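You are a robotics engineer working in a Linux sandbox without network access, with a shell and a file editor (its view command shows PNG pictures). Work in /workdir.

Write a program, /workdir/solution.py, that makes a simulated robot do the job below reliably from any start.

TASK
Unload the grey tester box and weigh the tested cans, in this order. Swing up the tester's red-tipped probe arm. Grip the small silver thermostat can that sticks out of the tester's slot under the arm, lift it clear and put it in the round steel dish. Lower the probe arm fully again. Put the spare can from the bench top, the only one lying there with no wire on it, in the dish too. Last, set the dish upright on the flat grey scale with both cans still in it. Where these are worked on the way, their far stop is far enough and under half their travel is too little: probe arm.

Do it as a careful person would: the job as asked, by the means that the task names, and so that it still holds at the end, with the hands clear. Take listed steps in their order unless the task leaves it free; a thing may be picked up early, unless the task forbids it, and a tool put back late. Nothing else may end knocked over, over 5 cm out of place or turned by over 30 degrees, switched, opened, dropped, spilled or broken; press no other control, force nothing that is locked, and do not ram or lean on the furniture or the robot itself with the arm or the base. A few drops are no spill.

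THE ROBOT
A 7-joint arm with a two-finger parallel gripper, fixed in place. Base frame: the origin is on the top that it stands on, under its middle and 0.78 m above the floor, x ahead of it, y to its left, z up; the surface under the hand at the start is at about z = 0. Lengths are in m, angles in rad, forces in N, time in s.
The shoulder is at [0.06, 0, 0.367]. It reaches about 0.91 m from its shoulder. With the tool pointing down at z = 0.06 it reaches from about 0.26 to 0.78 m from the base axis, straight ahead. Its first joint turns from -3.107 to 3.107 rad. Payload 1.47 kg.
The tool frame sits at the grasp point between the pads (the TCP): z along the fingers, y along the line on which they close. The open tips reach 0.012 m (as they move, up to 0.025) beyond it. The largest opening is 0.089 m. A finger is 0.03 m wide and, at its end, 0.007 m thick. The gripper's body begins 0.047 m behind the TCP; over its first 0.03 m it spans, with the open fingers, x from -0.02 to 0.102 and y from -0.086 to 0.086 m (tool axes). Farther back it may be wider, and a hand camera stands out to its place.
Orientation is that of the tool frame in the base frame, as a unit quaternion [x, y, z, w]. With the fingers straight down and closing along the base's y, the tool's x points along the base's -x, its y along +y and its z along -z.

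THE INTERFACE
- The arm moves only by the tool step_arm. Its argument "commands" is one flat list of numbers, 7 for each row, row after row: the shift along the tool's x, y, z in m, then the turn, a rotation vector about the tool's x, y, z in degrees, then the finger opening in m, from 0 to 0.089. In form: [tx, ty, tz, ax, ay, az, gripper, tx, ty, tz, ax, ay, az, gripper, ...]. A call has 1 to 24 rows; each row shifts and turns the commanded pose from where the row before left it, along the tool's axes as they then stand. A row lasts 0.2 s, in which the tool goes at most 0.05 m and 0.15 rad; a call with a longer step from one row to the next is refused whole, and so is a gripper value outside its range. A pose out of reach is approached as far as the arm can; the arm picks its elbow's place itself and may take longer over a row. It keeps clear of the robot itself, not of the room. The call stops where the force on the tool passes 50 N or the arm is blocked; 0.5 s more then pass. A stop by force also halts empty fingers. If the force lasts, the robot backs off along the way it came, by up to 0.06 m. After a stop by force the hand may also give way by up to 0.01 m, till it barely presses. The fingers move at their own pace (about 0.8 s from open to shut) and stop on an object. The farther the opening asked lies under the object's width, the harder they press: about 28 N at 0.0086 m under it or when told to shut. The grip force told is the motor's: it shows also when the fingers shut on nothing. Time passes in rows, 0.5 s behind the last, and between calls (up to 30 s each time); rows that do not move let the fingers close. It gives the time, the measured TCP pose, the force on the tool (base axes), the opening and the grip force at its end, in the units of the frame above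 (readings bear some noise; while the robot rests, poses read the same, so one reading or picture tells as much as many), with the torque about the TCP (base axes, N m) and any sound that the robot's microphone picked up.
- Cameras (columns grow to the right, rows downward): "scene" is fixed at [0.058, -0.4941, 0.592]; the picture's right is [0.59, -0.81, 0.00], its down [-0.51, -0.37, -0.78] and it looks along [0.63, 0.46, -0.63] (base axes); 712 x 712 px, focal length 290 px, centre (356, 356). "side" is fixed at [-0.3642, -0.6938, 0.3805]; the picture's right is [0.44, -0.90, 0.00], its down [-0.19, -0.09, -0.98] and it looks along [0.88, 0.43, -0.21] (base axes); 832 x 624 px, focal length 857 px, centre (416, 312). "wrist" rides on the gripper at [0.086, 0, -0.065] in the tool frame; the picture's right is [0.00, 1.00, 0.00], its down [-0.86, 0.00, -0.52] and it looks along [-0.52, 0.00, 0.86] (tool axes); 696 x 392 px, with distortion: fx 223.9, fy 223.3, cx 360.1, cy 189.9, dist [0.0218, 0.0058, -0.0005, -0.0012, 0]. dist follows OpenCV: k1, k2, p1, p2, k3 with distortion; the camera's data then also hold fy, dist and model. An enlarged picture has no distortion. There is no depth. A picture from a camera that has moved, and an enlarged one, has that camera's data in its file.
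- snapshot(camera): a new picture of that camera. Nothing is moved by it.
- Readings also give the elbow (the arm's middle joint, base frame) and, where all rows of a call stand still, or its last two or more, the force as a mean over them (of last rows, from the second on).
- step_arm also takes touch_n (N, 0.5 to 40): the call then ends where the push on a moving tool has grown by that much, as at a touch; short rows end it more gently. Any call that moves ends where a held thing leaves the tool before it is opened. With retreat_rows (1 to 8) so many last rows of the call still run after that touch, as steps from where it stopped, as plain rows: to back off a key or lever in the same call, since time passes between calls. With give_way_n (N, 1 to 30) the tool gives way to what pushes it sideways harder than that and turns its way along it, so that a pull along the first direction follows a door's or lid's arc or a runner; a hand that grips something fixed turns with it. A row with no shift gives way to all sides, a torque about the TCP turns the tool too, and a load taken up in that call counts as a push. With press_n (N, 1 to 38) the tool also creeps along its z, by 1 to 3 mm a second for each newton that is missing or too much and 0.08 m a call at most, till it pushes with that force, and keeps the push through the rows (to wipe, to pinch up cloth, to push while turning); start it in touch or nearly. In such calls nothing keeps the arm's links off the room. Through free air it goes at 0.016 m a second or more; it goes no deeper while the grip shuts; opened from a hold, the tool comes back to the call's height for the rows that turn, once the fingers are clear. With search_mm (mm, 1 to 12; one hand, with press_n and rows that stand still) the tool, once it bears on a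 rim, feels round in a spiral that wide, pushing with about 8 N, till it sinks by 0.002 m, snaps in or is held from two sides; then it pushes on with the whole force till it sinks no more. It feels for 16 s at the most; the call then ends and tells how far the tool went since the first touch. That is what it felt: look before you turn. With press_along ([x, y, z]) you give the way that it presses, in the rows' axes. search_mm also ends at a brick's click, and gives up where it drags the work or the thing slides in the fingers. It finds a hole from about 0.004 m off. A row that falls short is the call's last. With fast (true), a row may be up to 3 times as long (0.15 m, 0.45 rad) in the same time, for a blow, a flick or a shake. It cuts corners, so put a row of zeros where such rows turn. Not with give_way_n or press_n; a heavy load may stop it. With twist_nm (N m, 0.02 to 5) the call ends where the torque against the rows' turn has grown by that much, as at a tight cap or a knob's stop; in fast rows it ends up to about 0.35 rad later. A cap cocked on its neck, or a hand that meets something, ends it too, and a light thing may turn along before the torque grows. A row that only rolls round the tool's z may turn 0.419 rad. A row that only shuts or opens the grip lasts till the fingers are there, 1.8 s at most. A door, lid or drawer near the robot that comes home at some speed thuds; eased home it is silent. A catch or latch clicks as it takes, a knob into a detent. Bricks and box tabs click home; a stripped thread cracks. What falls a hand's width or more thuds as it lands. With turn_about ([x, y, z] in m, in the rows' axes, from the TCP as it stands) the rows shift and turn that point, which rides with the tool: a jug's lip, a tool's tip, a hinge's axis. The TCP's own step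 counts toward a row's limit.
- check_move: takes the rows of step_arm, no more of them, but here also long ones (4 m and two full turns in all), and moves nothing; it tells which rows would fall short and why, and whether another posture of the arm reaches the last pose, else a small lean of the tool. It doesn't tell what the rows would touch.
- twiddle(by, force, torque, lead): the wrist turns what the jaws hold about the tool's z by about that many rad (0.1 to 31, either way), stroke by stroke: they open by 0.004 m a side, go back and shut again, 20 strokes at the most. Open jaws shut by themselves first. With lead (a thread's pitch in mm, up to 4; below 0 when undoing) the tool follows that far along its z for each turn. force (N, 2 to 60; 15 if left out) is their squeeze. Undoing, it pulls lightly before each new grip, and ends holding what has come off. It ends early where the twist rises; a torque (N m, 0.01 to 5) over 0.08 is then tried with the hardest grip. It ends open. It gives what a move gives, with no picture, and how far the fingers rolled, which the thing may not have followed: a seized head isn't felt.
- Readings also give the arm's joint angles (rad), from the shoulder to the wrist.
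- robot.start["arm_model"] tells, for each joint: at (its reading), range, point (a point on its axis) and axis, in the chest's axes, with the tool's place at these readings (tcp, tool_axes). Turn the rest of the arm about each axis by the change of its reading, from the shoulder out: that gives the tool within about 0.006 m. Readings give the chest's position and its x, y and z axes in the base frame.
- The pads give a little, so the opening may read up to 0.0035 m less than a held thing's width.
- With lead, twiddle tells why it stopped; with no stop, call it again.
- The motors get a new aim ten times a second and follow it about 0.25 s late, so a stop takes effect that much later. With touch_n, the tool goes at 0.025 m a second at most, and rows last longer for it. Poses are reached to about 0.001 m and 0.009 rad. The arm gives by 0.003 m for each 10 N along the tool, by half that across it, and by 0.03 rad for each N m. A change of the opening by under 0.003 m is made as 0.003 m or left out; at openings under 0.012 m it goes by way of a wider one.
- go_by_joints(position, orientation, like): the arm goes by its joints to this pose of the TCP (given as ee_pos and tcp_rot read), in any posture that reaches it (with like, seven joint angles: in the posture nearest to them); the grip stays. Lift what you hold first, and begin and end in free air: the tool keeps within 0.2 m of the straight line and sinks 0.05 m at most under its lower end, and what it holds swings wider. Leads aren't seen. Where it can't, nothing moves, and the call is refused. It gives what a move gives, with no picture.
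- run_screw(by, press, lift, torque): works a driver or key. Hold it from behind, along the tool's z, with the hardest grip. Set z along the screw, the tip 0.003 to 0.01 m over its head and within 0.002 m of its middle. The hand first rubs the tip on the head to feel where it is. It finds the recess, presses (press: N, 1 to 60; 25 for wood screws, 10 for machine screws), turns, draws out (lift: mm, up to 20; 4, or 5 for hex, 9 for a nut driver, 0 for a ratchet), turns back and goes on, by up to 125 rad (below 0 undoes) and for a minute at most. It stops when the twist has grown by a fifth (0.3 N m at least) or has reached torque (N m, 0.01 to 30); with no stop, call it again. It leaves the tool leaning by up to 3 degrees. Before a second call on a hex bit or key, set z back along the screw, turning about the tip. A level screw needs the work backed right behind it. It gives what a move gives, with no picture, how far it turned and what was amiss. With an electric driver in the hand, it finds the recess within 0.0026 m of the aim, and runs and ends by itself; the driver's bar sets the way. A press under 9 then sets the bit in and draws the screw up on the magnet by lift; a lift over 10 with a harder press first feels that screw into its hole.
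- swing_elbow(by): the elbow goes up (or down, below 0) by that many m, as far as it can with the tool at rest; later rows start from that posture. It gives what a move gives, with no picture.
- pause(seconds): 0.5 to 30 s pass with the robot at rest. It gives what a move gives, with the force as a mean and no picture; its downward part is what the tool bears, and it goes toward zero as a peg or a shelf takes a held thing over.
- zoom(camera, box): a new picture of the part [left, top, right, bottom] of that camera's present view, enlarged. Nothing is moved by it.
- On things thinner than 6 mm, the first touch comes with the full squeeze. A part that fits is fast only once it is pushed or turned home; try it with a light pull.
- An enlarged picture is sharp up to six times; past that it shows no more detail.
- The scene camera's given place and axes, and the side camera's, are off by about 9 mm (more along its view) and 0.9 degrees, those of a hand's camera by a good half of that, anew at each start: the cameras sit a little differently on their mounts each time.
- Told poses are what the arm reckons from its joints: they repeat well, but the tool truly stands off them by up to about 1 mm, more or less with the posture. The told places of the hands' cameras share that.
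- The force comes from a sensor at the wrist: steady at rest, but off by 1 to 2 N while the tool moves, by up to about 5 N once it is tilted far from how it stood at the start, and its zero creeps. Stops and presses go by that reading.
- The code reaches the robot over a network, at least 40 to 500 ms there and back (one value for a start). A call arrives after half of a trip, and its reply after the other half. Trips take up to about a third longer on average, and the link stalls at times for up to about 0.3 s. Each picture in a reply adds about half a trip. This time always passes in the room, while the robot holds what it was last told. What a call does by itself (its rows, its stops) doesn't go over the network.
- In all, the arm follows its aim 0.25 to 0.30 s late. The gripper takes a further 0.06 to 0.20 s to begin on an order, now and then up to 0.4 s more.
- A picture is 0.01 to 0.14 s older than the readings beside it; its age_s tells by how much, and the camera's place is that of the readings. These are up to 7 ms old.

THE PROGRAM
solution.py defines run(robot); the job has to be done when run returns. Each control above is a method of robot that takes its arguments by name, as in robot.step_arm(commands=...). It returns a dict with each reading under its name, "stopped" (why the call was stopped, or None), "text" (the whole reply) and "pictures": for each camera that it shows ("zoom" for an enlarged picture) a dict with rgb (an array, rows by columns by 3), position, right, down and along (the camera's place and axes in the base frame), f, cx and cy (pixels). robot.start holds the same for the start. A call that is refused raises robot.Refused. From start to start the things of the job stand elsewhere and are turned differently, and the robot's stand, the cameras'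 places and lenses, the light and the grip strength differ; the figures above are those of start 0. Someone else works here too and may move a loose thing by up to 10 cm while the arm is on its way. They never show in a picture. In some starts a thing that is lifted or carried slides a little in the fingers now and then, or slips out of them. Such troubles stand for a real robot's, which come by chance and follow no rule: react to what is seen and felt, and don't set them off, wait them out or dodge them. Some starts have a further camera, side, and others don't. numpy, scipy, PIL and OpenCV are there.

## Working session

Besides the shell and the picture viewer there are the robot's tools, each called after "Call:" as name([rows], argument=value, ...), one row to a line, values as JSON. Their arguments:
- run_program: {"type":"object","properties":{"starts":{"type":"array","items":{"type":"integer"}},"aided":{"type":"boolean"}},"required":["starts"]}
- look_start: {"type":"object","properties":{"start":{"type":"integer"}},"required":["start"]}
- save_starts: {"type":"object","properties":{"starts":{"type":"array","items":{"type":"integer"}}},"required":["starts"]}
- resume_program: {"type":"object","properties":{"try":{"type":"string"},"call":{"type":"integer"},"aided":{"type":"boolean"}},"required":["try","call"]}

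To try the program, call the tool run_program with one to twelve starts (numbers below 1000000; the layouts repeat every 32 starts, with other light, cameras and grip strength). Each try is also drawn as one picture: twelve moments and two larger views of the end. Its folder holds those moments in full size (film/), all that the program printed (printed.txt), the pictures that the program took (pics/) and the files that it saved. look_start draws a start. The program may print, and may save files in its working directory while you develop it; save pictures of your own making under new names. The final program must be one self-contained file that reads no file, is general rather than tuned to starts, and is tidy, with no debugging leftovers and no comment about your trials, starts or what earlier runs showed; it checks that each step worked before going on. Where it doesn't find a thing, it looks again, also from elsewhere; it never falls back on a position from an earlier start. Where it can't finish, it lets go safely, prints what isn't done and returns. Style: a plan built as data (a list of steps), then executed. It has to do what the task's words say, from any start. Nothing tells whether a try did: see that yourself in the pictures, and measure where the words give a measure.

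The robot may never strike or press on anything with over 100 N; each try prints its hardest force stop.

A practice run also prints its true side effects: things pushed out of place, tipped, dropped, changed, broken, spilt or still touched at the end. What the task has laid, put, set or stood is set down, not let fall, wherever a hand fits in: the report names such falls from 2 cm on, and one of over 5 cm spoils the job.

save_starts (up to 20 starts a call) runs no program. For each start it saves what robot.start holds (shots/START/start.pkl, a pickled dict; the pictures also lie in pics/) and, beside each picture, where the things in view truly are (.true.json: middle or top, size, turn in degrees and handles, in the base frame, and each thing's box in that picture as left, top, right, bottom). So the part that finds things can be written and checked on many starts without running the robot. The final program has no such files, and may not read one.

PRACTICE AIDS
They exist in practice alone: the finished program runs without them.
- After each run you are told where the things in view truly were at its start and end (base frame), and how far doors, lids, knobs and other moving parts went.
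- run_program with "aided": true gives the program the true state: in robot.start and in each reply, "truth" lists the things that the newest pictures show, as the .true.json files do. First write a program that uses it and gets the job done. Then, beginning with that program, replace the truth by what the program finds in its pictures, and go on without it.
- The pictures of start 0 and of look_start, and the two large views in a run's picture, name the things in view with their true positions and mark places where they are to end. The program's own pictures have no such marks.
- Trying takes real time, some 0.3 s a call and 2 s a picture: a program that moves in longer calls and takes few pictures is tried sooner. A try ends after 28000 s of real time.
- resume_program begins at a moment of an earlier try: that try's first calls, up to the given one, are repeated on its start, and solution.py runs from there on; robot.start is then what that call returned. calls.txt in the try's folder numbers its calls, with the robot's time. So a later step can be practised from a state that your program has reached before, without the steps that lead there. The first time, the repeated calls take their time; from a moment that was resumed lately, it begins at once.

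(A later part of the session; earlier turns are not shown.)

```bash
cd /workdir && ls && wc -l src/*.py && cat mk.sh && cat devopts.py
```

```text
__pycache__
body.py
body_collect.py
body_full.py
data.py
devlib.py
devopts.py
devtail.py
exp_tail.py
kin.py
mk.sh
mock.py
moved.py
pics
prep.py
rs.py
runs
shots
solution.py
src
src_ok014
src_ok015
start0
summ.py
t2.py
t3.py
t4.py
t5.py
t6.py
t7.py
t8.py
t_tester.py
tile.py
v
vw.py
   60 src/10_base.py
   59 src/20_view.py
  109 src/30_tester.py
  179 src/40_outline.py
  275 src/50_hand.py
  583 src/60_job.py
 1265 total
#!/bin/sh
# mk.sh [dev]: build solution.py
cd /workdir; if [ "$1" = dev ]; then cat src/*.py devopts.py devtail.py > solution.py; else cat src/*.py > solution.py; fi; python3 -m py_compile solution.py
OPTS=[((0.557,-0.002),[('dishfall',5,0)]),        # layout 7
      ((0.342,0.025),[('dishfall',6,0)]),             # layout 1
      ((0.492,-0.428),[('dish',2,0)]),           # layout 0
      ((0.336,-0.426),[('fool_scale',1,0.095)]),  # layout 2
]
```

```bash
cd /workdir && cat src/10_base.py src/20_view.py
```

```text
"""Unload the tester, put both cans in the steel dish and set the dish on the scale.

Everything is found with the wrist camera, whose mount is first calibrated on the tester.
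The job is the list PLAN at the end; each step checks its own result.
"""
from collections import namedtuple

import cv2
import numpy as np
from scipy.optimize import least_squares
from scipy.spatial.transform import Rotation

UP = np.array([0.0, 0.0, 1.0])


class Trouble(Exception):
    """A step cannot be finished."""


class OutOfReach(Trouble):
    """None of the poses that would do is clear and in reach."""


def unit(vector):
    vector = np.asarray(vector, float)
    return vector / np.linalg.norm(vector)


def level(point, z=0.0):
    return np.array([point[0], point[1], z])


def span(point):
    """Horizontal length."""
    return float(np.hypot(point[0], point[1]))


def heading(yaw):
    return np.array([np.cos(yaw), np.sin(yaw), 0.0])


def bearing(vector):
    return float(np.arctan2(vector[1], vector[0]))


def turn(axis, angle):
    return Rotation.from_rotvec(unit(axis) * angle).as_matrix()


def axes_from(z, x):
    """The frame with this z axis and its x axis as near to x as can be."""
    z = unit(z)
    x = unit(x - z * np.dot(x, z))
    return np.column_stack([x, np.cross(z, x), z])


def grid(*ranges):
    return np.stack(np.meshgrid(*ranges, indexing="ij"), -1).reshape(-1, len(ranges))


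# ---------------------------------------------------------------- pictures

class View:
    """An enlarged wrist picture; mount is the camera's error on the hand (shift, turn)."""

    def __init__(self, picture, mount):
        self.rgb = cv2.GaussianBlur(picture["rgb"].astype(np.float32), (0, 0), 0.7)
        self.f = picture["f"]
        self.middle = np.array([picture["cx"], picture["cy"]])
        self.told_place = np.array(picture["position"])
        self.told_axes = axes_from(picture["along"], np.array(picture["right"]))
        self.fields = {}
        self.set_mount(mount)

    def set_mount(self, mount):
        self.place = self.told_place + self.told_axes @ mount[:3]
        self.axes = self.told_axes @ Rotation.from_rotvec(mount[3:]).as_matrix()

    def project(self, points):
        local = (points - self.place) @ self.axes
        return self.middle + self.f * local[..., :2] / np.maximum(local[..., 2:], 1e-3)

    def shows(self, points, border=2):
        pixels = self.project(points)
        size = np.array(self.rgb.shape[1::-1])
        return np.all((pixels > border) & (pixels < size - 1 - border), axis=-1)

    def on_level(self, pixel, z):
        ray = self.axes @ np.append((pixel - self.middle) / self.f, 1.0)
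        return self.place + ray * (z - self.place[2]) / ray[2]

    def scale_at(self, point):
        """Pixels per metre."""
        return self.f / np.dot(point - self.place, self.axes[:, 2])

    def sample(self, points, image=None):
        """Bilinear values at points of shape (rows, columns, 3)."""
        pixels = self.project(points).astype(np.float32)
        return cv2.remap(self.rgb if image is None else image, pixels, None, cv2.INTER_LINEAR,
                         borderMode=cv2.BORDER_REPLICATE)

    def edges(self, point):
        """The picture's edge field, smoothed over about half a millimetre at this point."""
        blur = max(0.7, round(0.0005 * self.scale_at(point) * 2) / 2)
        if blur not in self.fields:
            self.fields[blur] = edge_field(self.rgb, blur)
        return self.fields[blur]


class Patch:
    """A level square of sample points; its columns run along yaw."""

    def __init__(self, centre, half, step, yaw=0.0):
        ticks = np.arange(-round(half / step), round(half / step) + 1) * step
        self.step = step
        self.points = (centre + ticks[None, :, None] * heading(yaw)
                       + ticks[:, None, None] * heading(yaw + np.pi / 2))
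```

```bash
cd /workdir && cat src/30_tester.py src/40_outline.py
```

```text
# ---------------------------------------------------------------- the tester

# Tester frame: origin under the hinge, x along the hinge towards the panel, y to the back.
# Its coloured round parts, by colour channel: middle and radius.
RED, GREEN, BLUE = 0, 1, 2
MARKS = {RED: ((0.0, -0.079, 0.0905), 0.009), GREEN: ((0.06, -0.009, 0.0525), 0.0065),
         BLUE: ((0.06, -0.069, 0.0545), 0.0105)}
HINGE = np.array([0.0, 0.0, 0.08])
PROBE_DOWN, PROBE_UP = np.radians(-3), np.radians(100)


class Tester:
    def __init__(self, x, y, yaw):
        self.origin, self.yaw = np.array([x, y, 0.0]), yaw
        self.axes = turn(UP, yaw)
        self.side, self.back = self.axes[:, 0], self.axes[:, 1]

    def at(self, local):
        return self.origin + np.asarray(local) @ self.axes.T

    def local(self, points):
        return (points - self.origin) @ self.axes

    def on_probe(self, local, angle):
        """Where points of the lowered probe arm are when it stands at this angle."""
        return self.at(HINGE + (local - HINGE) @ turn((1, 0, 0), PROBE_DOWN - angle).T)


def colour_purity(rgb, channel):
    """How far each pixel is of a primary colour; copper and brass do not count as red."""
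    rival = {RED: rgb[..., GREEN], GREEN: rgb[..., [RED, BLUE]].max(-1), BLUE: rgb[..., RED]}[channel]
    purity = (rgb[..., channel] - rival) / (rgb[..., channel] + 15)
    if channel == RED:
        purity[rgb[..., GREEN] - rgb[..., BLUE] > 0.22 * (rgb[..., RED] - rgb[..., BLUE])] = 0
    return purity


def colour_spots(view, channel):
    """Middle and radius, in pixels, of each compact spot of a primary colour."""
    purity, spots = colour_purity(view.rgb, channel), []
    for least in {RED: (0.25, 0.15), GREEN: (0.15, 0.25, 0.08), BLUE: (0.4, 0.3, 0.5, 0.18)}[channel]:
        mask = (purity > least).astype(np.uint8)
        for outline in cv2.findContours(mask, cv2.RETR_EXTERNAL, cv2.CHAIN_APPROX_NONE)[0]:
            hull = cv2.moments(cv2.convexHull(outline))
            if hull["m00"] > max(10, 0.35 * np.pi * cv2.minEnclosingCircle(outline)[1] ** 2):
                middle = np.array([hull["m10"], hull["m01"]]) / hull["m00"]
                spots.append((middle, np.sqrt(hull["m00"] / np.pi) + 0.5))
    return spots


def mark_places(view, channel):
    """Pixel and place of each spot that has a mark's size at the mark's height."""
    middle, radius = MARKS[channel]
    found = []
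    for pixel, size in colour_spots(view, channel):
        place = view.on_level(pixel, middle[2])
        ratio = size / view.scale_at(place) / radius
        fits = view.shows(place, 1.15 * size) and 0.8 < ratio < (1.9 if channel == RED else 1.5)
        if fits and all(span(place - other) > radius for _, other in found):
            found.append((pixel, place))
    return found


def spot_tester(view):
    """The tester, roughly, from its red knob and blue key; None if it is not in view."""
    offset = np.subtract(MARKS[BLUE][0], MARKS[RED][0])
    pairs = [(abs(span(key - knob) - span(offset)), knob, key)
             for _, knob in mark_places(view, RED) for _, key in mark_places(view, BLUE)]
    miss, knob, key = min(pairs, key=lambda pair: pair[0], default=(np.inf, None, None))
    if miss > 0.008:
        return None
    yaw = bearing(key - knob) - bearing(offset)
    return Tester(*(knob - turn(UP, yaw) @ MARKS[RED][0])[:2], yaw)


def calibrate(views, rough):
    """Fit the camera's mount and the tester's pose together; gives both and the misfit."""
    seen = []
    for view in views:
        for channel, (middle, _) in MARKS.items():
            seen += [(view, middle, pixel) for pixel, place in mark_places(view, channel)
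                     if span(place - rough.at(middle)) < 0.025]

    def misfit(values):
        tester = Tester(*values[6:])
        for view in views:
            view.set_mount(values[:6])
        errors = [(view.project(tester.at(middle)) - pixel) / view.scale_at(tester.at(middle))
                  for view, middle, pixel in seen]
        return np.concatenate([*errors, values[:3] * 0.1, values[3:6] * 0.05])

    if len(seen) < 8:
        return np.zeros(6), rough, np.inf
    fit = least_squares(misfit, [0] * 6 + [*rough.origin[:2], rough.yaw], loss="soft_l1", f_scale=0.0005)
    return fit.x[:6], Tester(*fit.x[6:]), float(np.sqrt(np.mean(misfit(fit.x) ** 2)))


def probe_angle(view, tester):
    """The angle at which the probe arm's knob best covers what is red; None if it covers too little."""
    middle, radius = MARKS[RED]
    knob = np.array([middle + radius * heading(yaw) + z * UP
                     for yaw, z in grid(np.arange(0, 2 * np.pi, np.pi / 12), np.linspace(-0.01, 0.01, 6))])
    angles = np.radians(np.arange(-10, 110, 0.5))
    red = np.clip((colour_purity(view.rgb, RED) - 0.06) / 0.14, 0, 1)
    cover = view.sample(np.array([tester.on_probe(knob, angle) for angle in angles]), red).mean(1)
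    best = (cover > cover.max() - 0.05) & (np.abs(angles - angles[cover.argmax()]) < 0.15)
    return np.clip(angles[best].mean(), PROBE_DOWN, PROBE_UP) if cover.max() > 0.6 else None


# ---------------------------------------------------------------- finding things by their edges

# A thing's pose; its place is the middle of its foot. Score: how well its edges show, 0 to about 1.
Found = namedtuple("Found", "shape place yaw score")


class Shape:
    """A thing's edges as short strokes: four sides of its top, and those of a box's walls."""

    def __init__(self, sides, size, yaws, step, walls=False):
        self.sides, self.size, self.height, self.yaws, self.step = sides, size, size[2], yaws, step
        self.strokes = np.concatenate(sides)
        self.faces = np.tile(UP, (len(self.strokes), 2, 1))
        if walls:
            self.add_walls()

    def add_walls(self):
        corners = rectangle(*self.size[:2])
        for index in range(4):
            before, here, after = corners[index - 1], corners[index], corners[(index + 1) % 4]
            wall, last_wall = unit(np.cross(after - here, UP)), unit(np.cross(here - before, UP))
            for start, end, faces in ((here, after, (wall, wall)),
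                                      (here, here + self.height * UP, (wall, last_wall))):
                strokes = line_strokes(start, end, 0.002)
                self.strokes = np.concatenate([self.strokes, strokes])
                self.faces = np.concatenate([self.faces, np.tile(faces, (len(strokes), 1, 1))])


def rectangle(length, width, z=0.0):
    return np.array([[x * length / 2, y * width / 2, z] for x, y in ((-1, -1), (1, -1), (1, 1), (-1, 1))])


def line_strokes(start, end, every, trim=0.0007):
    way = unit(end - start)
    points = np.linspace(start + trim * way, end - trim * way, round(np.linalg.norm(end - start) / every) + 1)
    return np.stack([points[:-1], points[1:]], 1)


def box_sides(length, width, height, every, trim=0.0007):
    corners = rectangle(length, width, height)
    return [line_strokes(corners[index - 1], corners[index], every, trim) for index in range(4)]


def ring_sides(radius, height):
    points = np.array([radius * heading(yaw) + height * UP for yaw in np.linspace(0, 2 * np.pi, 161)])
    return np.split(np.stack([points[:-1], points[1:]], 1), 4)


CANS = [Shape(box_sides(*size, 0.001), size, np.arange(0, np.pi, np.pi / 20), 0.001, walls=True)
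        for size in ((0.03, 0.009, 0.018), (0.03, 0.018, 0.009))]
DISH = Shape(ring_sides(0.0745, 0.041), (0.149, 0.149, 0.042), [0.0], 0.002)
SCALE = Shape(box_sides(0.17, 0.22, 0.018, 0.003, 0.018), (0.17, 0.22, 0.018), np.arange(0, np.pi, np.pi / 48), 0.005)


def edge_field(rgb, blur):
    """Edge direction at doubled angle, two channels; about 1 long at an edge, 0 where it is smooth."""
    image = np.log(cv2.GaussianBlur(rgb, (0, 0), blur) + 25)
    slope = cv2.Sobel(image, -1, 1, 0) + 1j * cv2.Sobel(image, -1, 0, 1)
    tensor = (slope ** 2).mean(-1)
    size = np.abs(tensor)
    faint = 5 * np.median(size) + (0.05 / blur) ** 2
    field = tensor / (0.6 * size + 0.6 * cv2.GaussianBlur(size, (0, 0), 2 * blur) + faint)
    return np.dstack([field.real, field.imag]).astype(np.float32)


def sweep(view, shape, centre, half, count):
    """The best places of a shape's top within half of centre, on centre's level."""
    reach = np.abs(shape.strokes[..., :2]).max() * 1.5
    points = Patch(centre + shape.height * UP, half + reach, shape.step).points
    shown = view.shows(points)
    if shown.sum() < 100:
        return []
    left, top, width, height = cv2.boundingRect(shown.astype(np.uint8))
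    points, shown = (array[top:top + height, left:left + width] for array in (points, shown))
    field = edge_field(view.sample(points), 0.7) * shown[..., None]
    field = cv2.split(cv2.GaussianBlur(field, (0, 0), 0.6))
    radius = int(reach / shape.step) + 1
    best, best_yaw = np.zeros(shown.shape, np.float32), np.zeros(shown.shape)
    for yaw in shape.yaws:
        total = 0
        for side in shape.sides:
            ends = (side[..., 0] + 1j * side[..., 1]) * np.exp(1j * yaw) / shape.step
            middle, way = ends.mean(1), ends[:, 1] - ends[:, 0]
            kernel = np.zeros((2 * radius + 1,) * 2, complex)
            cells = tuple(np.round(part).astype(int) + radius for part in (middle.imag, middle.real))
            np.add.at(kernel, cells, -(way / abs(way)) ** 2 / len(side))
            response = sum(cv2.filter2D(channel, -1, part.astype(np.float32), borderType=cv2.BORDER_CONSTANT)
                           for channel, part in zip(field, (kernel.real, kernel.imag)))
            total = total + np.sqrt(np.maximum(response, 0)) / 4
        best_yaw[total > best] = yaw
        best = np.maximum(best, total)
    best[np.abs(points - centre)[..., :2].max(-1) > half] = 0
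    peaks = np.argwhere((best == cv2.dilate(best, np.ones((11, 11)))) & (best > 0.3))
    found = [Found(shape, level(points[r, c], centre[2]), best_yaw[r, c], best[r, c] ** 2) for r, c in peaks]
    return sorted(found, key=lambda thing: -thing.score)[:count]


def edge_match(view, guess, poses):
    """How well the edges show in a view for each pose (shift in x and y, turn) about a guess."""
    shape = guess.shape
    eye = (view.place - guess.place - shape.strokes.mean(1)[:, None] @ turn(UP, guess.yaw).T)
    facing = ((shape.faces @ turn(UP, guess.yaw).T) * eye).sum(-1) / np.linalg.norm(eye, axis=-1)
    strokes = shape.strokes[facing.max(1) > 0.12]
    turns = Rotation.from_euler("z", guess.yaw + poses[:, 2]).as_matrix()
    points = np.einsum("pij,sej->psei", turns, strokes) + guess.place + (poses * (1, 1, 0))[:, None, None]
    ends = view.project(points)
    way = (ends[:, :, 1] - ends[:, :, 0]) @ (1, 1j)
    field = view.sample(points.mean(2), view.edges(guess.place)) @ (1, 1j)
    on_top = strokes[:, :, 2].min(1) > shape.height - 0.002
    weight = abs(way) * np.where(on_top, 1.0, 0.5) / abs(way).mean(1, keepdims=True)
    match = -(field * np.conj(way / abs(way)) ** 2).real * view.shows(points.mean(2))
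    return (match * weight).sum(1) / weight.sum(1)


def refine(views, guess, slack=0.004):
    """The pose near a guess whose edges fit all views best."""
    twist = 0.0 if len(guess.shape.yaws) == 1 else 1.3 * guess.shape.yaws[1]
    for shrink in (1, 0.3, 0.1):
        ticks = np.linspace(-1, 1, 11 if shrink == 1 else 7) * shrink
        poses = grid(ticks * slack, ticks * slack, np.unique(ticks * twist))
        scores = np.mean([edge_match(view, guess, poses) for view in views], 0)
        x, y, yaw = poses[scores.argmax()]
        guess = Found(guess.shape, guess.place + (x, y, 0), guess.yaw + yaw, float(scores.max()))
    return guess


def refine_apart(views, guess):
    """Like refine, for a thing that only some of the views show clearly."""
    *_, second, best = sorted((refine([view], guess, 0.002) for view in views), key=lambda thing: thing.score)
    return best._replace(score=0.7 * best.score + 0.3 * second.score)


def distinct(found):
    """The best of each group of finds that overlap, best first."""
    def covers(thing, point):
        local = (point - thing.place) @ turn(UP, thing.yaw)
        return np.all(np.abs(local[:2]) < np.divide(thing.shape.size[:2], 2) + 0.002)

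    kept = []
    for thing in sorted(found, key=lambda thing: -thing.score):
        if not any(covers(other, thing.place) or covers(thing, other.place) for other in kept):
            kept.append(thing)
    return kept


def best_fit(views, shape, centre, half, count=2):
    guesses = [guess for view in views for guess in sweep(view, shape, centre, half, count)]
    return max((refine(views, guess) for guess in guesses), key=lambda thing: thing.score, default=None)


def wire_strength(views, can):
    """How clearly a thin bright line leaves the middle of either long side of a can."""
    side, offset, slant = grid([-1, 1], np.arange(-0.004, 0.0041, 0.0007), np.arange(-0.5, 0.51, 0.1)).T
    ways = np.array([heading(yaw) for yaw in can.yaw + side * np.pi / 2 + slant])[:, None]
    roots = can.place + 0.006 * UP + offset[:, None, None] * heading(can.yaw)
    lines = roots + np.linspace(0.008, 0.04, 33)[:, None] * ways
    strengths = [0.0]
    for view in views:
        if view.shows(can.place, -30):
            left, middle, right = (np.log(view.sample(lines + shift * np.cross(UP, ways)).mean(-1) + 25)
                                   for shift in (-0.0022, 0, 0.0022))
            ridge = middle - np.maximum(left, right)
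            strengths += [np.percentile(part, 30, axis=1).max() for part in (ridge[:, :20], ridge[:, 10:])]
    return float(max(strengths))


def scale_pan(views, scale):
    """The middle of the weighing pan, which lies away from the end with the dark tare button."""
    def button(sign):
        axes = turn(UP, scale.yaw) * sign
        spots = [Patch(scale.place + axes @ (x, -0.086, 0) + scale.shape.height * UP, 0.006, 0.001).points
                 for x in (0.055, -0.055)]
        return np.mean([np.log(np.median(view.sample(spots[1])) / (np.median(view.sample(spots[0])) + 1) + 1e-3)
                        for view in views])

    sign = max((1, -1), key=button)
    return scale.place + sign * 0.018 * heading(scale.yaw + np.pi / 2) + scale.shape.height * UP, button(sign)
```

```bash
cd /workdir && cat src/50_hand.py
```

```text
# ---------------------------------------------------------------- the hand and the room it needs

Pose = namedtuple("Pose", "place axes")

OPEN, TIP = 0.089, 0.025  # widest opening; how far the nearly shut fingertips reach past the TCP
CAMERA = np.array([0.086, 0.0, -0.065])
CAMERA_AXES = axes_from([-0.5176, 0.0, 0.8556], np.array([0.0, 1.0, 0.0]))
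GAZE = np.array([-np.sin(0.22), 0.0, np.cos(0.22)])  # middle of the view that the fingers leave free
DOWN = axes_from(-UP, heading(0))


def shifted(pose, shift):
    return Pose(pose.place + shift, pose.axes)


def backed(pose, distance):
    return shifted(pose, -distance * pose.axes[:, 2])


def tips_at(point, axes):
    return Pose(point - TIP * axes[:, 2], axes)


def turned(pose, pivot, angle):
    """The pose turned about an upright axis through pivot."""
    spin = turn(UP, angle)
    return Pose(pivot + spin @ (pose.place - pivot), spin @ pose.axes)


def to_polar(pose):
    """Radius, bearing and height of a pose, then the tool's lean (two parts) and its roll."""
    own = turn(UP, -bearing(pose.place)) @ pose.axes
    lean = Rotation.align_vectors([own[:, 2]], [-UP])[0]
    roll = bearing(lean.inv().apply(own[:, 0]))
    return np.array([span(pose.place), bearing(pose.place), pose.place[2], *lean.as_rotvec()[:2], roll])


def from_polar(values):
    radius, yaw, z, *lean, roll = values
    axes = turn(UP, yaw) @ Rotation.from_rotvec([*lean, 0]).as_matrix() @ turn(UP, roll) @ DOWN
    return Pose(radius * heading(yaw) + z * UP, axes)


def box_skin(low, high, every):
    points = grid(*(np.linspace(a, b, int(np.ceil((b - a) / every)) + 1) for a, b in zip(low, high)))
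    return points[(np.isclose(points, low) | np.isclose(points, high)).any(1)]


def hand_skin(opening):
    """Points on the fingers, the gripper's body and the camera, in the tool frame."""
    gap = opening / 2
    finger = np.concatenate([
        box_skin((-0.015, gap, -0.012), (0.015, gap + 0.007, TIP - 0.001), 0.004),
        box_skin((-0.008, gap + 0.007, -0.012), (0.008, gap + 0.013, 0.016), 0.005),
        box_skin((-0.014, gap, -0.03), (0.014, gap + 0.02, -0.012), 0.006),
        box_skin((-0.013, gap, -0.05), (0.013, gap + 0.036, -0.03), 0.007),
        box_skin((-0.007, gap + 0.036, -0.07), (0.007, gap + 0.051, -0.04), 0.007)])
    return np.concatenate([
        finger, finger * (1, -1, 1),
        box_skin((-0.022, -0.052, -0.08), (0.027, 0.052, -0.047), 0.008),
        box_skin((-0.04, -0.052, -0.2), (0.04, 0.052, -0.08), 0.016),
        box_skin((-0.062, -0.018, -0.125), (-0.04, 0.018, -0.075), 0.012),
        box_skin((0.027, -0.007, -0.11), (0.07, 0.007, -0.07), 0.01),
        box_skin((0.068, -0.015, -0.088), (0.104, 0.015, -0.052), 0.009)])


class Block:
    """A box in the way, given by two corners in its own frame."""

    def __init__(self, low, high, origin=(0, 0, 0), axes=np.eye(3)):
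        self.middle, self.half = origin + axes @ np.add(low, high) / 2, np.subtract(high, low) / 2
        self.axes = axes

    def distance(self, points):
        beyond = np.abs((points - self.middle) @ self.axes) - self.half
        return (np.linalg.norm(np.maximum(beyond, 0), axis=1) + np.minimum(beyond.max(1), 0)).min()


LITTER = Block((-2, -2, -1), (2, 2, 0.035))  # whatever may lie about on the bench


class DishWall:
    def __init__(self, foot):
        self.foot = foot

    def distance(self, points):
        local = points - self.foot
        low, high = np.array([0.057, 0.006]), np.array([0.073, 0.040])
        section = np.column_stack([np.hypot(local[:, 0], local[:, 1]), local[:, 2]]) - low
        share = np.clip(section @ (high - low) / np.sum((high - low) ** 2), 0, 1)
        return np.linalg.norm(section - share[:, None] * (high - low), axis=1).min() - 0.002


def clearance(poses, skin, obstacles):
    """The least distance from a body carried through these poses to any obstacle."""
    points = np.concatenate([pose.place + skin @ pose.axes.T for pose in poses])
    return min(obstacle.distance(points) for obstacle in obstacles)


class ArmModel:
    """The arm's geometry as the robot tells it."""

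    def __init__(self, start):
        model = start["arm_model"]
        self.at, self.range = np.array(model["at"]), np.array(model["range"])
        self.points = np.array(model["point"]) + start["chest position"]
        self.hinges = np.array([unit(axis) for axis in model["axis"]])
        axes = Rotation.from_matrix(np.transpose(model["tool_axes"])).as_matrix()
        self.tool = Pose(np.array(model["tcp"]) + start["chest position"], axes)
        shoulder, elbow, wrist = self.points[[1, 3, 5]]
        self.length = np.linalg.norm(elbow - shoulder) + np.linalg.norm(wrist - elbow)
        self.wrist = (wrist - self.tool.place) @ axes

    def tool_pose(self, angles):
        place, axes = self.tool
        spins = Rotation.from_rotvec(self.hinges * (angles - self.at)[:, None]).as_matrix()
        for point, spin in zip(self.points[::-1], spins[::-1]):
            place, axes = point + spin @ (place - point), spin @ axes
        return Pose(place, axes)

    def angles(self, pose, like=None):
        """Joint angles for a pose, near like or else with the elbow up; None if there are none."""
        weights = 0.001
        if like is None:
            like = np.array([bearing(pose.place), 0, 0, 2.0, 0, 0.8, -to_polar(pose)[5]])
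            weights = np.array([1, 0.1, 2, 0.1, 0.7, 0.1, 0.2]) * 0.001

        def misfit(angles):
            place, axes = self.tool_pose(angles)
            twist = Rotation.from_matrix(axes @ pose.axes.T).as_rotvec()
            return np.concatenate([place - pose.place, 0.2 * twist, weights * (angles - like)])

        low, high = self.range.T + [[0.02], [-0.02]]
        fit = least_squares(misfit, np.clip(like, low, high), bounds=(low, high), gtol=1e-10, max_nfev=60)
        return fit.x if np.linalg.norm(fit.fun[:6]) < 0.001 else None

    def at_ease(self, pose):
        """Whether the arm takes this pose neither stretched, nor folded, nor wound up."""
        shoulder = (self.points[1] - pose.place) @ pose.axes
        reach = np.hypot(shoulder[2] - self.wrist[2], span(shoulder) - span(self.wrist))
        return 0.15 < reach < self.length - 0.016 and abs(to_polar(pose)[5]) < 2.4


class Hand:
    """Moves the tool.

    aim is the commanded pose; load holds points on a carried thing, left_at where the last one left the hand.
    """

    def __init__(self, robot):
        self.robot, self.reading = robot, robot.start
        self.model = ArmModel(robot.start)
        self.aim, self.opening = self.pose(), OPEN
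        self.load = self.left_at = None

    def pose(self):
        return Pose(np.array(self.reading["ee_pos"]), Rotation.from_quat(self.reading["tcp_rot"]).as_matrix())

    def width(self):
        return self.reading["opening"]

    def force(self):
        return np.array(self.reading["force"])

    def skin(self, opening=None):
        skin = hand_skin(self.opening if opening is None else opening)
        return skin if self.load is None else np.concatenate([skin, self.load])

    def rows(self, poses, step, twist):
        rows, (place, axes) = [], self.aim
        for goal in poses:
            spin = Rotation.from_matrix(axes.T @ goal.axes).as_rotvec()
            count = max(1, int(np.ceil(max(np.linalg.norm(goal.place - place) / step, np.linalg.norm(spin) / twist))))
            for _ in range(count):
                rows.append([*(axes.T @ (goal.place - place) / count), *np.degrees(spin / count), self.opening])
                axes = axes @ Rotation.from_rotvec(spin / count).as_matrix()
            place, axes = goal
        return np.array(rows)

    def can_reach(self, poses):
        reply = self.robot.check_move(commands=self.rows(poses, np.inf, np.inf).ravel().tolist())
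        return "would fall short" not in reply

    def note(self, reading, goal):
        """Take in the reply to a move; False if the robot stopped on the way."""
        self.reading = reading
        self.aim = self.pose() if reading["stopped"] else goal
        if self.load is not None and self.width() < 0.001:
            self.load, self.left_at = None, self.pose().place
            raise Trouble("it slipped out of the fingers")
        return not reading["stopped"]

    def send(self, poses, step, twist=0.12, **options):
        """Go through the poses on straight lines; False if the robot stopped on the way."""
        rows = self.rows(poses, step, twist)
        return all(self.note(self.robot.step_arm(commands=rows[first:first + 24].ravel().tolist(), **options),
                             poses[-1]) for first in range(0, len(rows), 24))

    def move(self, goal, step=0.02):
        """Go straight through free air, and make up for what is left over at the end."""
        for _ in range(3):
            if not self.send([goal], step):
                raise Trouble(f"the arm was stopped: {self.reading['stopped']}")
            place, axes = self.pose()
            miss = np.linalg.norm(place - goal.place)
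            if miss < 0.0025 and Rotation.from_matrix(axes.T @ goal.axes).magnitude() < 0.025:
                return
            self.aim = self.pose()
        if miss > 0.006:
            raise Trouble("a pose was out of reach")

    def feel(self, goal, force, step=0.003):
        """Go straight towards a pose until something is touched; gives the distance left."""
        way = unit(goal.place - self.aim.place)
        left = np.inf
        while not self.send([goal], step, touch_n=force):
            before, left = left, max(0.0, float(np.dot(goal.place - self.pose().place, way)))
            self.aim = shifted(goal, -left * way)
            if left > before - 0.0015 or left < 0.001:
                return left
        return 0.0

    def grip(self, opening):
        self.opening = opening
        self.send([self.aim], 1.0)

    def take(self, opening):
        """Shut the fingers on a thing, and follow where it draws the hand along their closing line."""
        before, line = self.pose().place, self.aim.axes[:, 1]
        self.grip(opening)
        self.send([shifted(self.aim, line * np.dot(self.pose().place - before, line))], 1.0)

    def draw_up(self, height, idle):
        """Lift in short pulls that give way sideways, so that a thing cannot jam in a tight seat.

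        idle is the force that the wrist reads when nothing is touched.
        """
        start = self.aim
        while self.pose().place[2] < start.place[2] + 0.01 and self.aim.place[2] < start.place[2] + height:
            self.send([shifted(self.aim, 0.0024 * UP + 0.0004 * level(self.force() - idle))], 0.0009)
        self.send([shifted(start, height * UP)], 0.006)

    def let_go(self, opening):
        self.load, self.left_at = None, self.pose().place
        self.grip(opening)

    def swing(self, goal, angles, leg=0.8):
        """Go by the joints to a pose in this posture, leg by leg; False if the robot finds no way."""
        now = np.array(self.reading["joint angles"])
        legs = np.linspace(now, angles, int(np.abs(angles - now)[:6].max() / leg) + 2)[1:]
        for pose, like in zip([*map(self.model.tool_pose, legs[:-1]), goal], legs):
            try:
                reading = self.robot.go_by_joints(position=pose.place.tolist(), like=like.tolist(),
                                                  orientation=Rotation.from_matrix(pose.axes).as_quat().tolist())
            except self.robot.Refused:
                return False
            if not self.note(reading, pose):
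                raise Trouble(f"the arm was stopped: {reading['stopped']}")
        return True

    def cross_to(self, goal, obstacles):
        """Rise no more than is needed and go to over a pose, elbow up; False if there is no clear way."""
        skin = self.skin(max(self.opening, self.width()))
        for height in (0.09, 0.11, 0.13, 0.15, 0.18, 0.22, 0.27, 0.36, 0.5, 0.58):
            start, end = (shifted(pose, max(0.0, height - pose.place[2]) * UP) for pose in (self.aim, goal))
            first, last = self.model.angles(start, np.array(self.reading["joint angles"])), self.model.angles(end)
            if first is None or last is None:
                continue
            down = [Pose(place, goal.axes) for place in np.linspace(end.place, goal.place, 8)]
            if (clearance(map(self.model.tool_pose, np.linspace(first, last, 25)), skin, obstacles + [LITTER]) > 0.012
                    and clearance(down, skin, obstacles) > 0.004):
                if height > self.aim.place[2] or self.load is None and abs(self.width() - self.opening) > 0.003:
                    self.move(start, 0.04)
                return self.swing(end, last)
        return False
```

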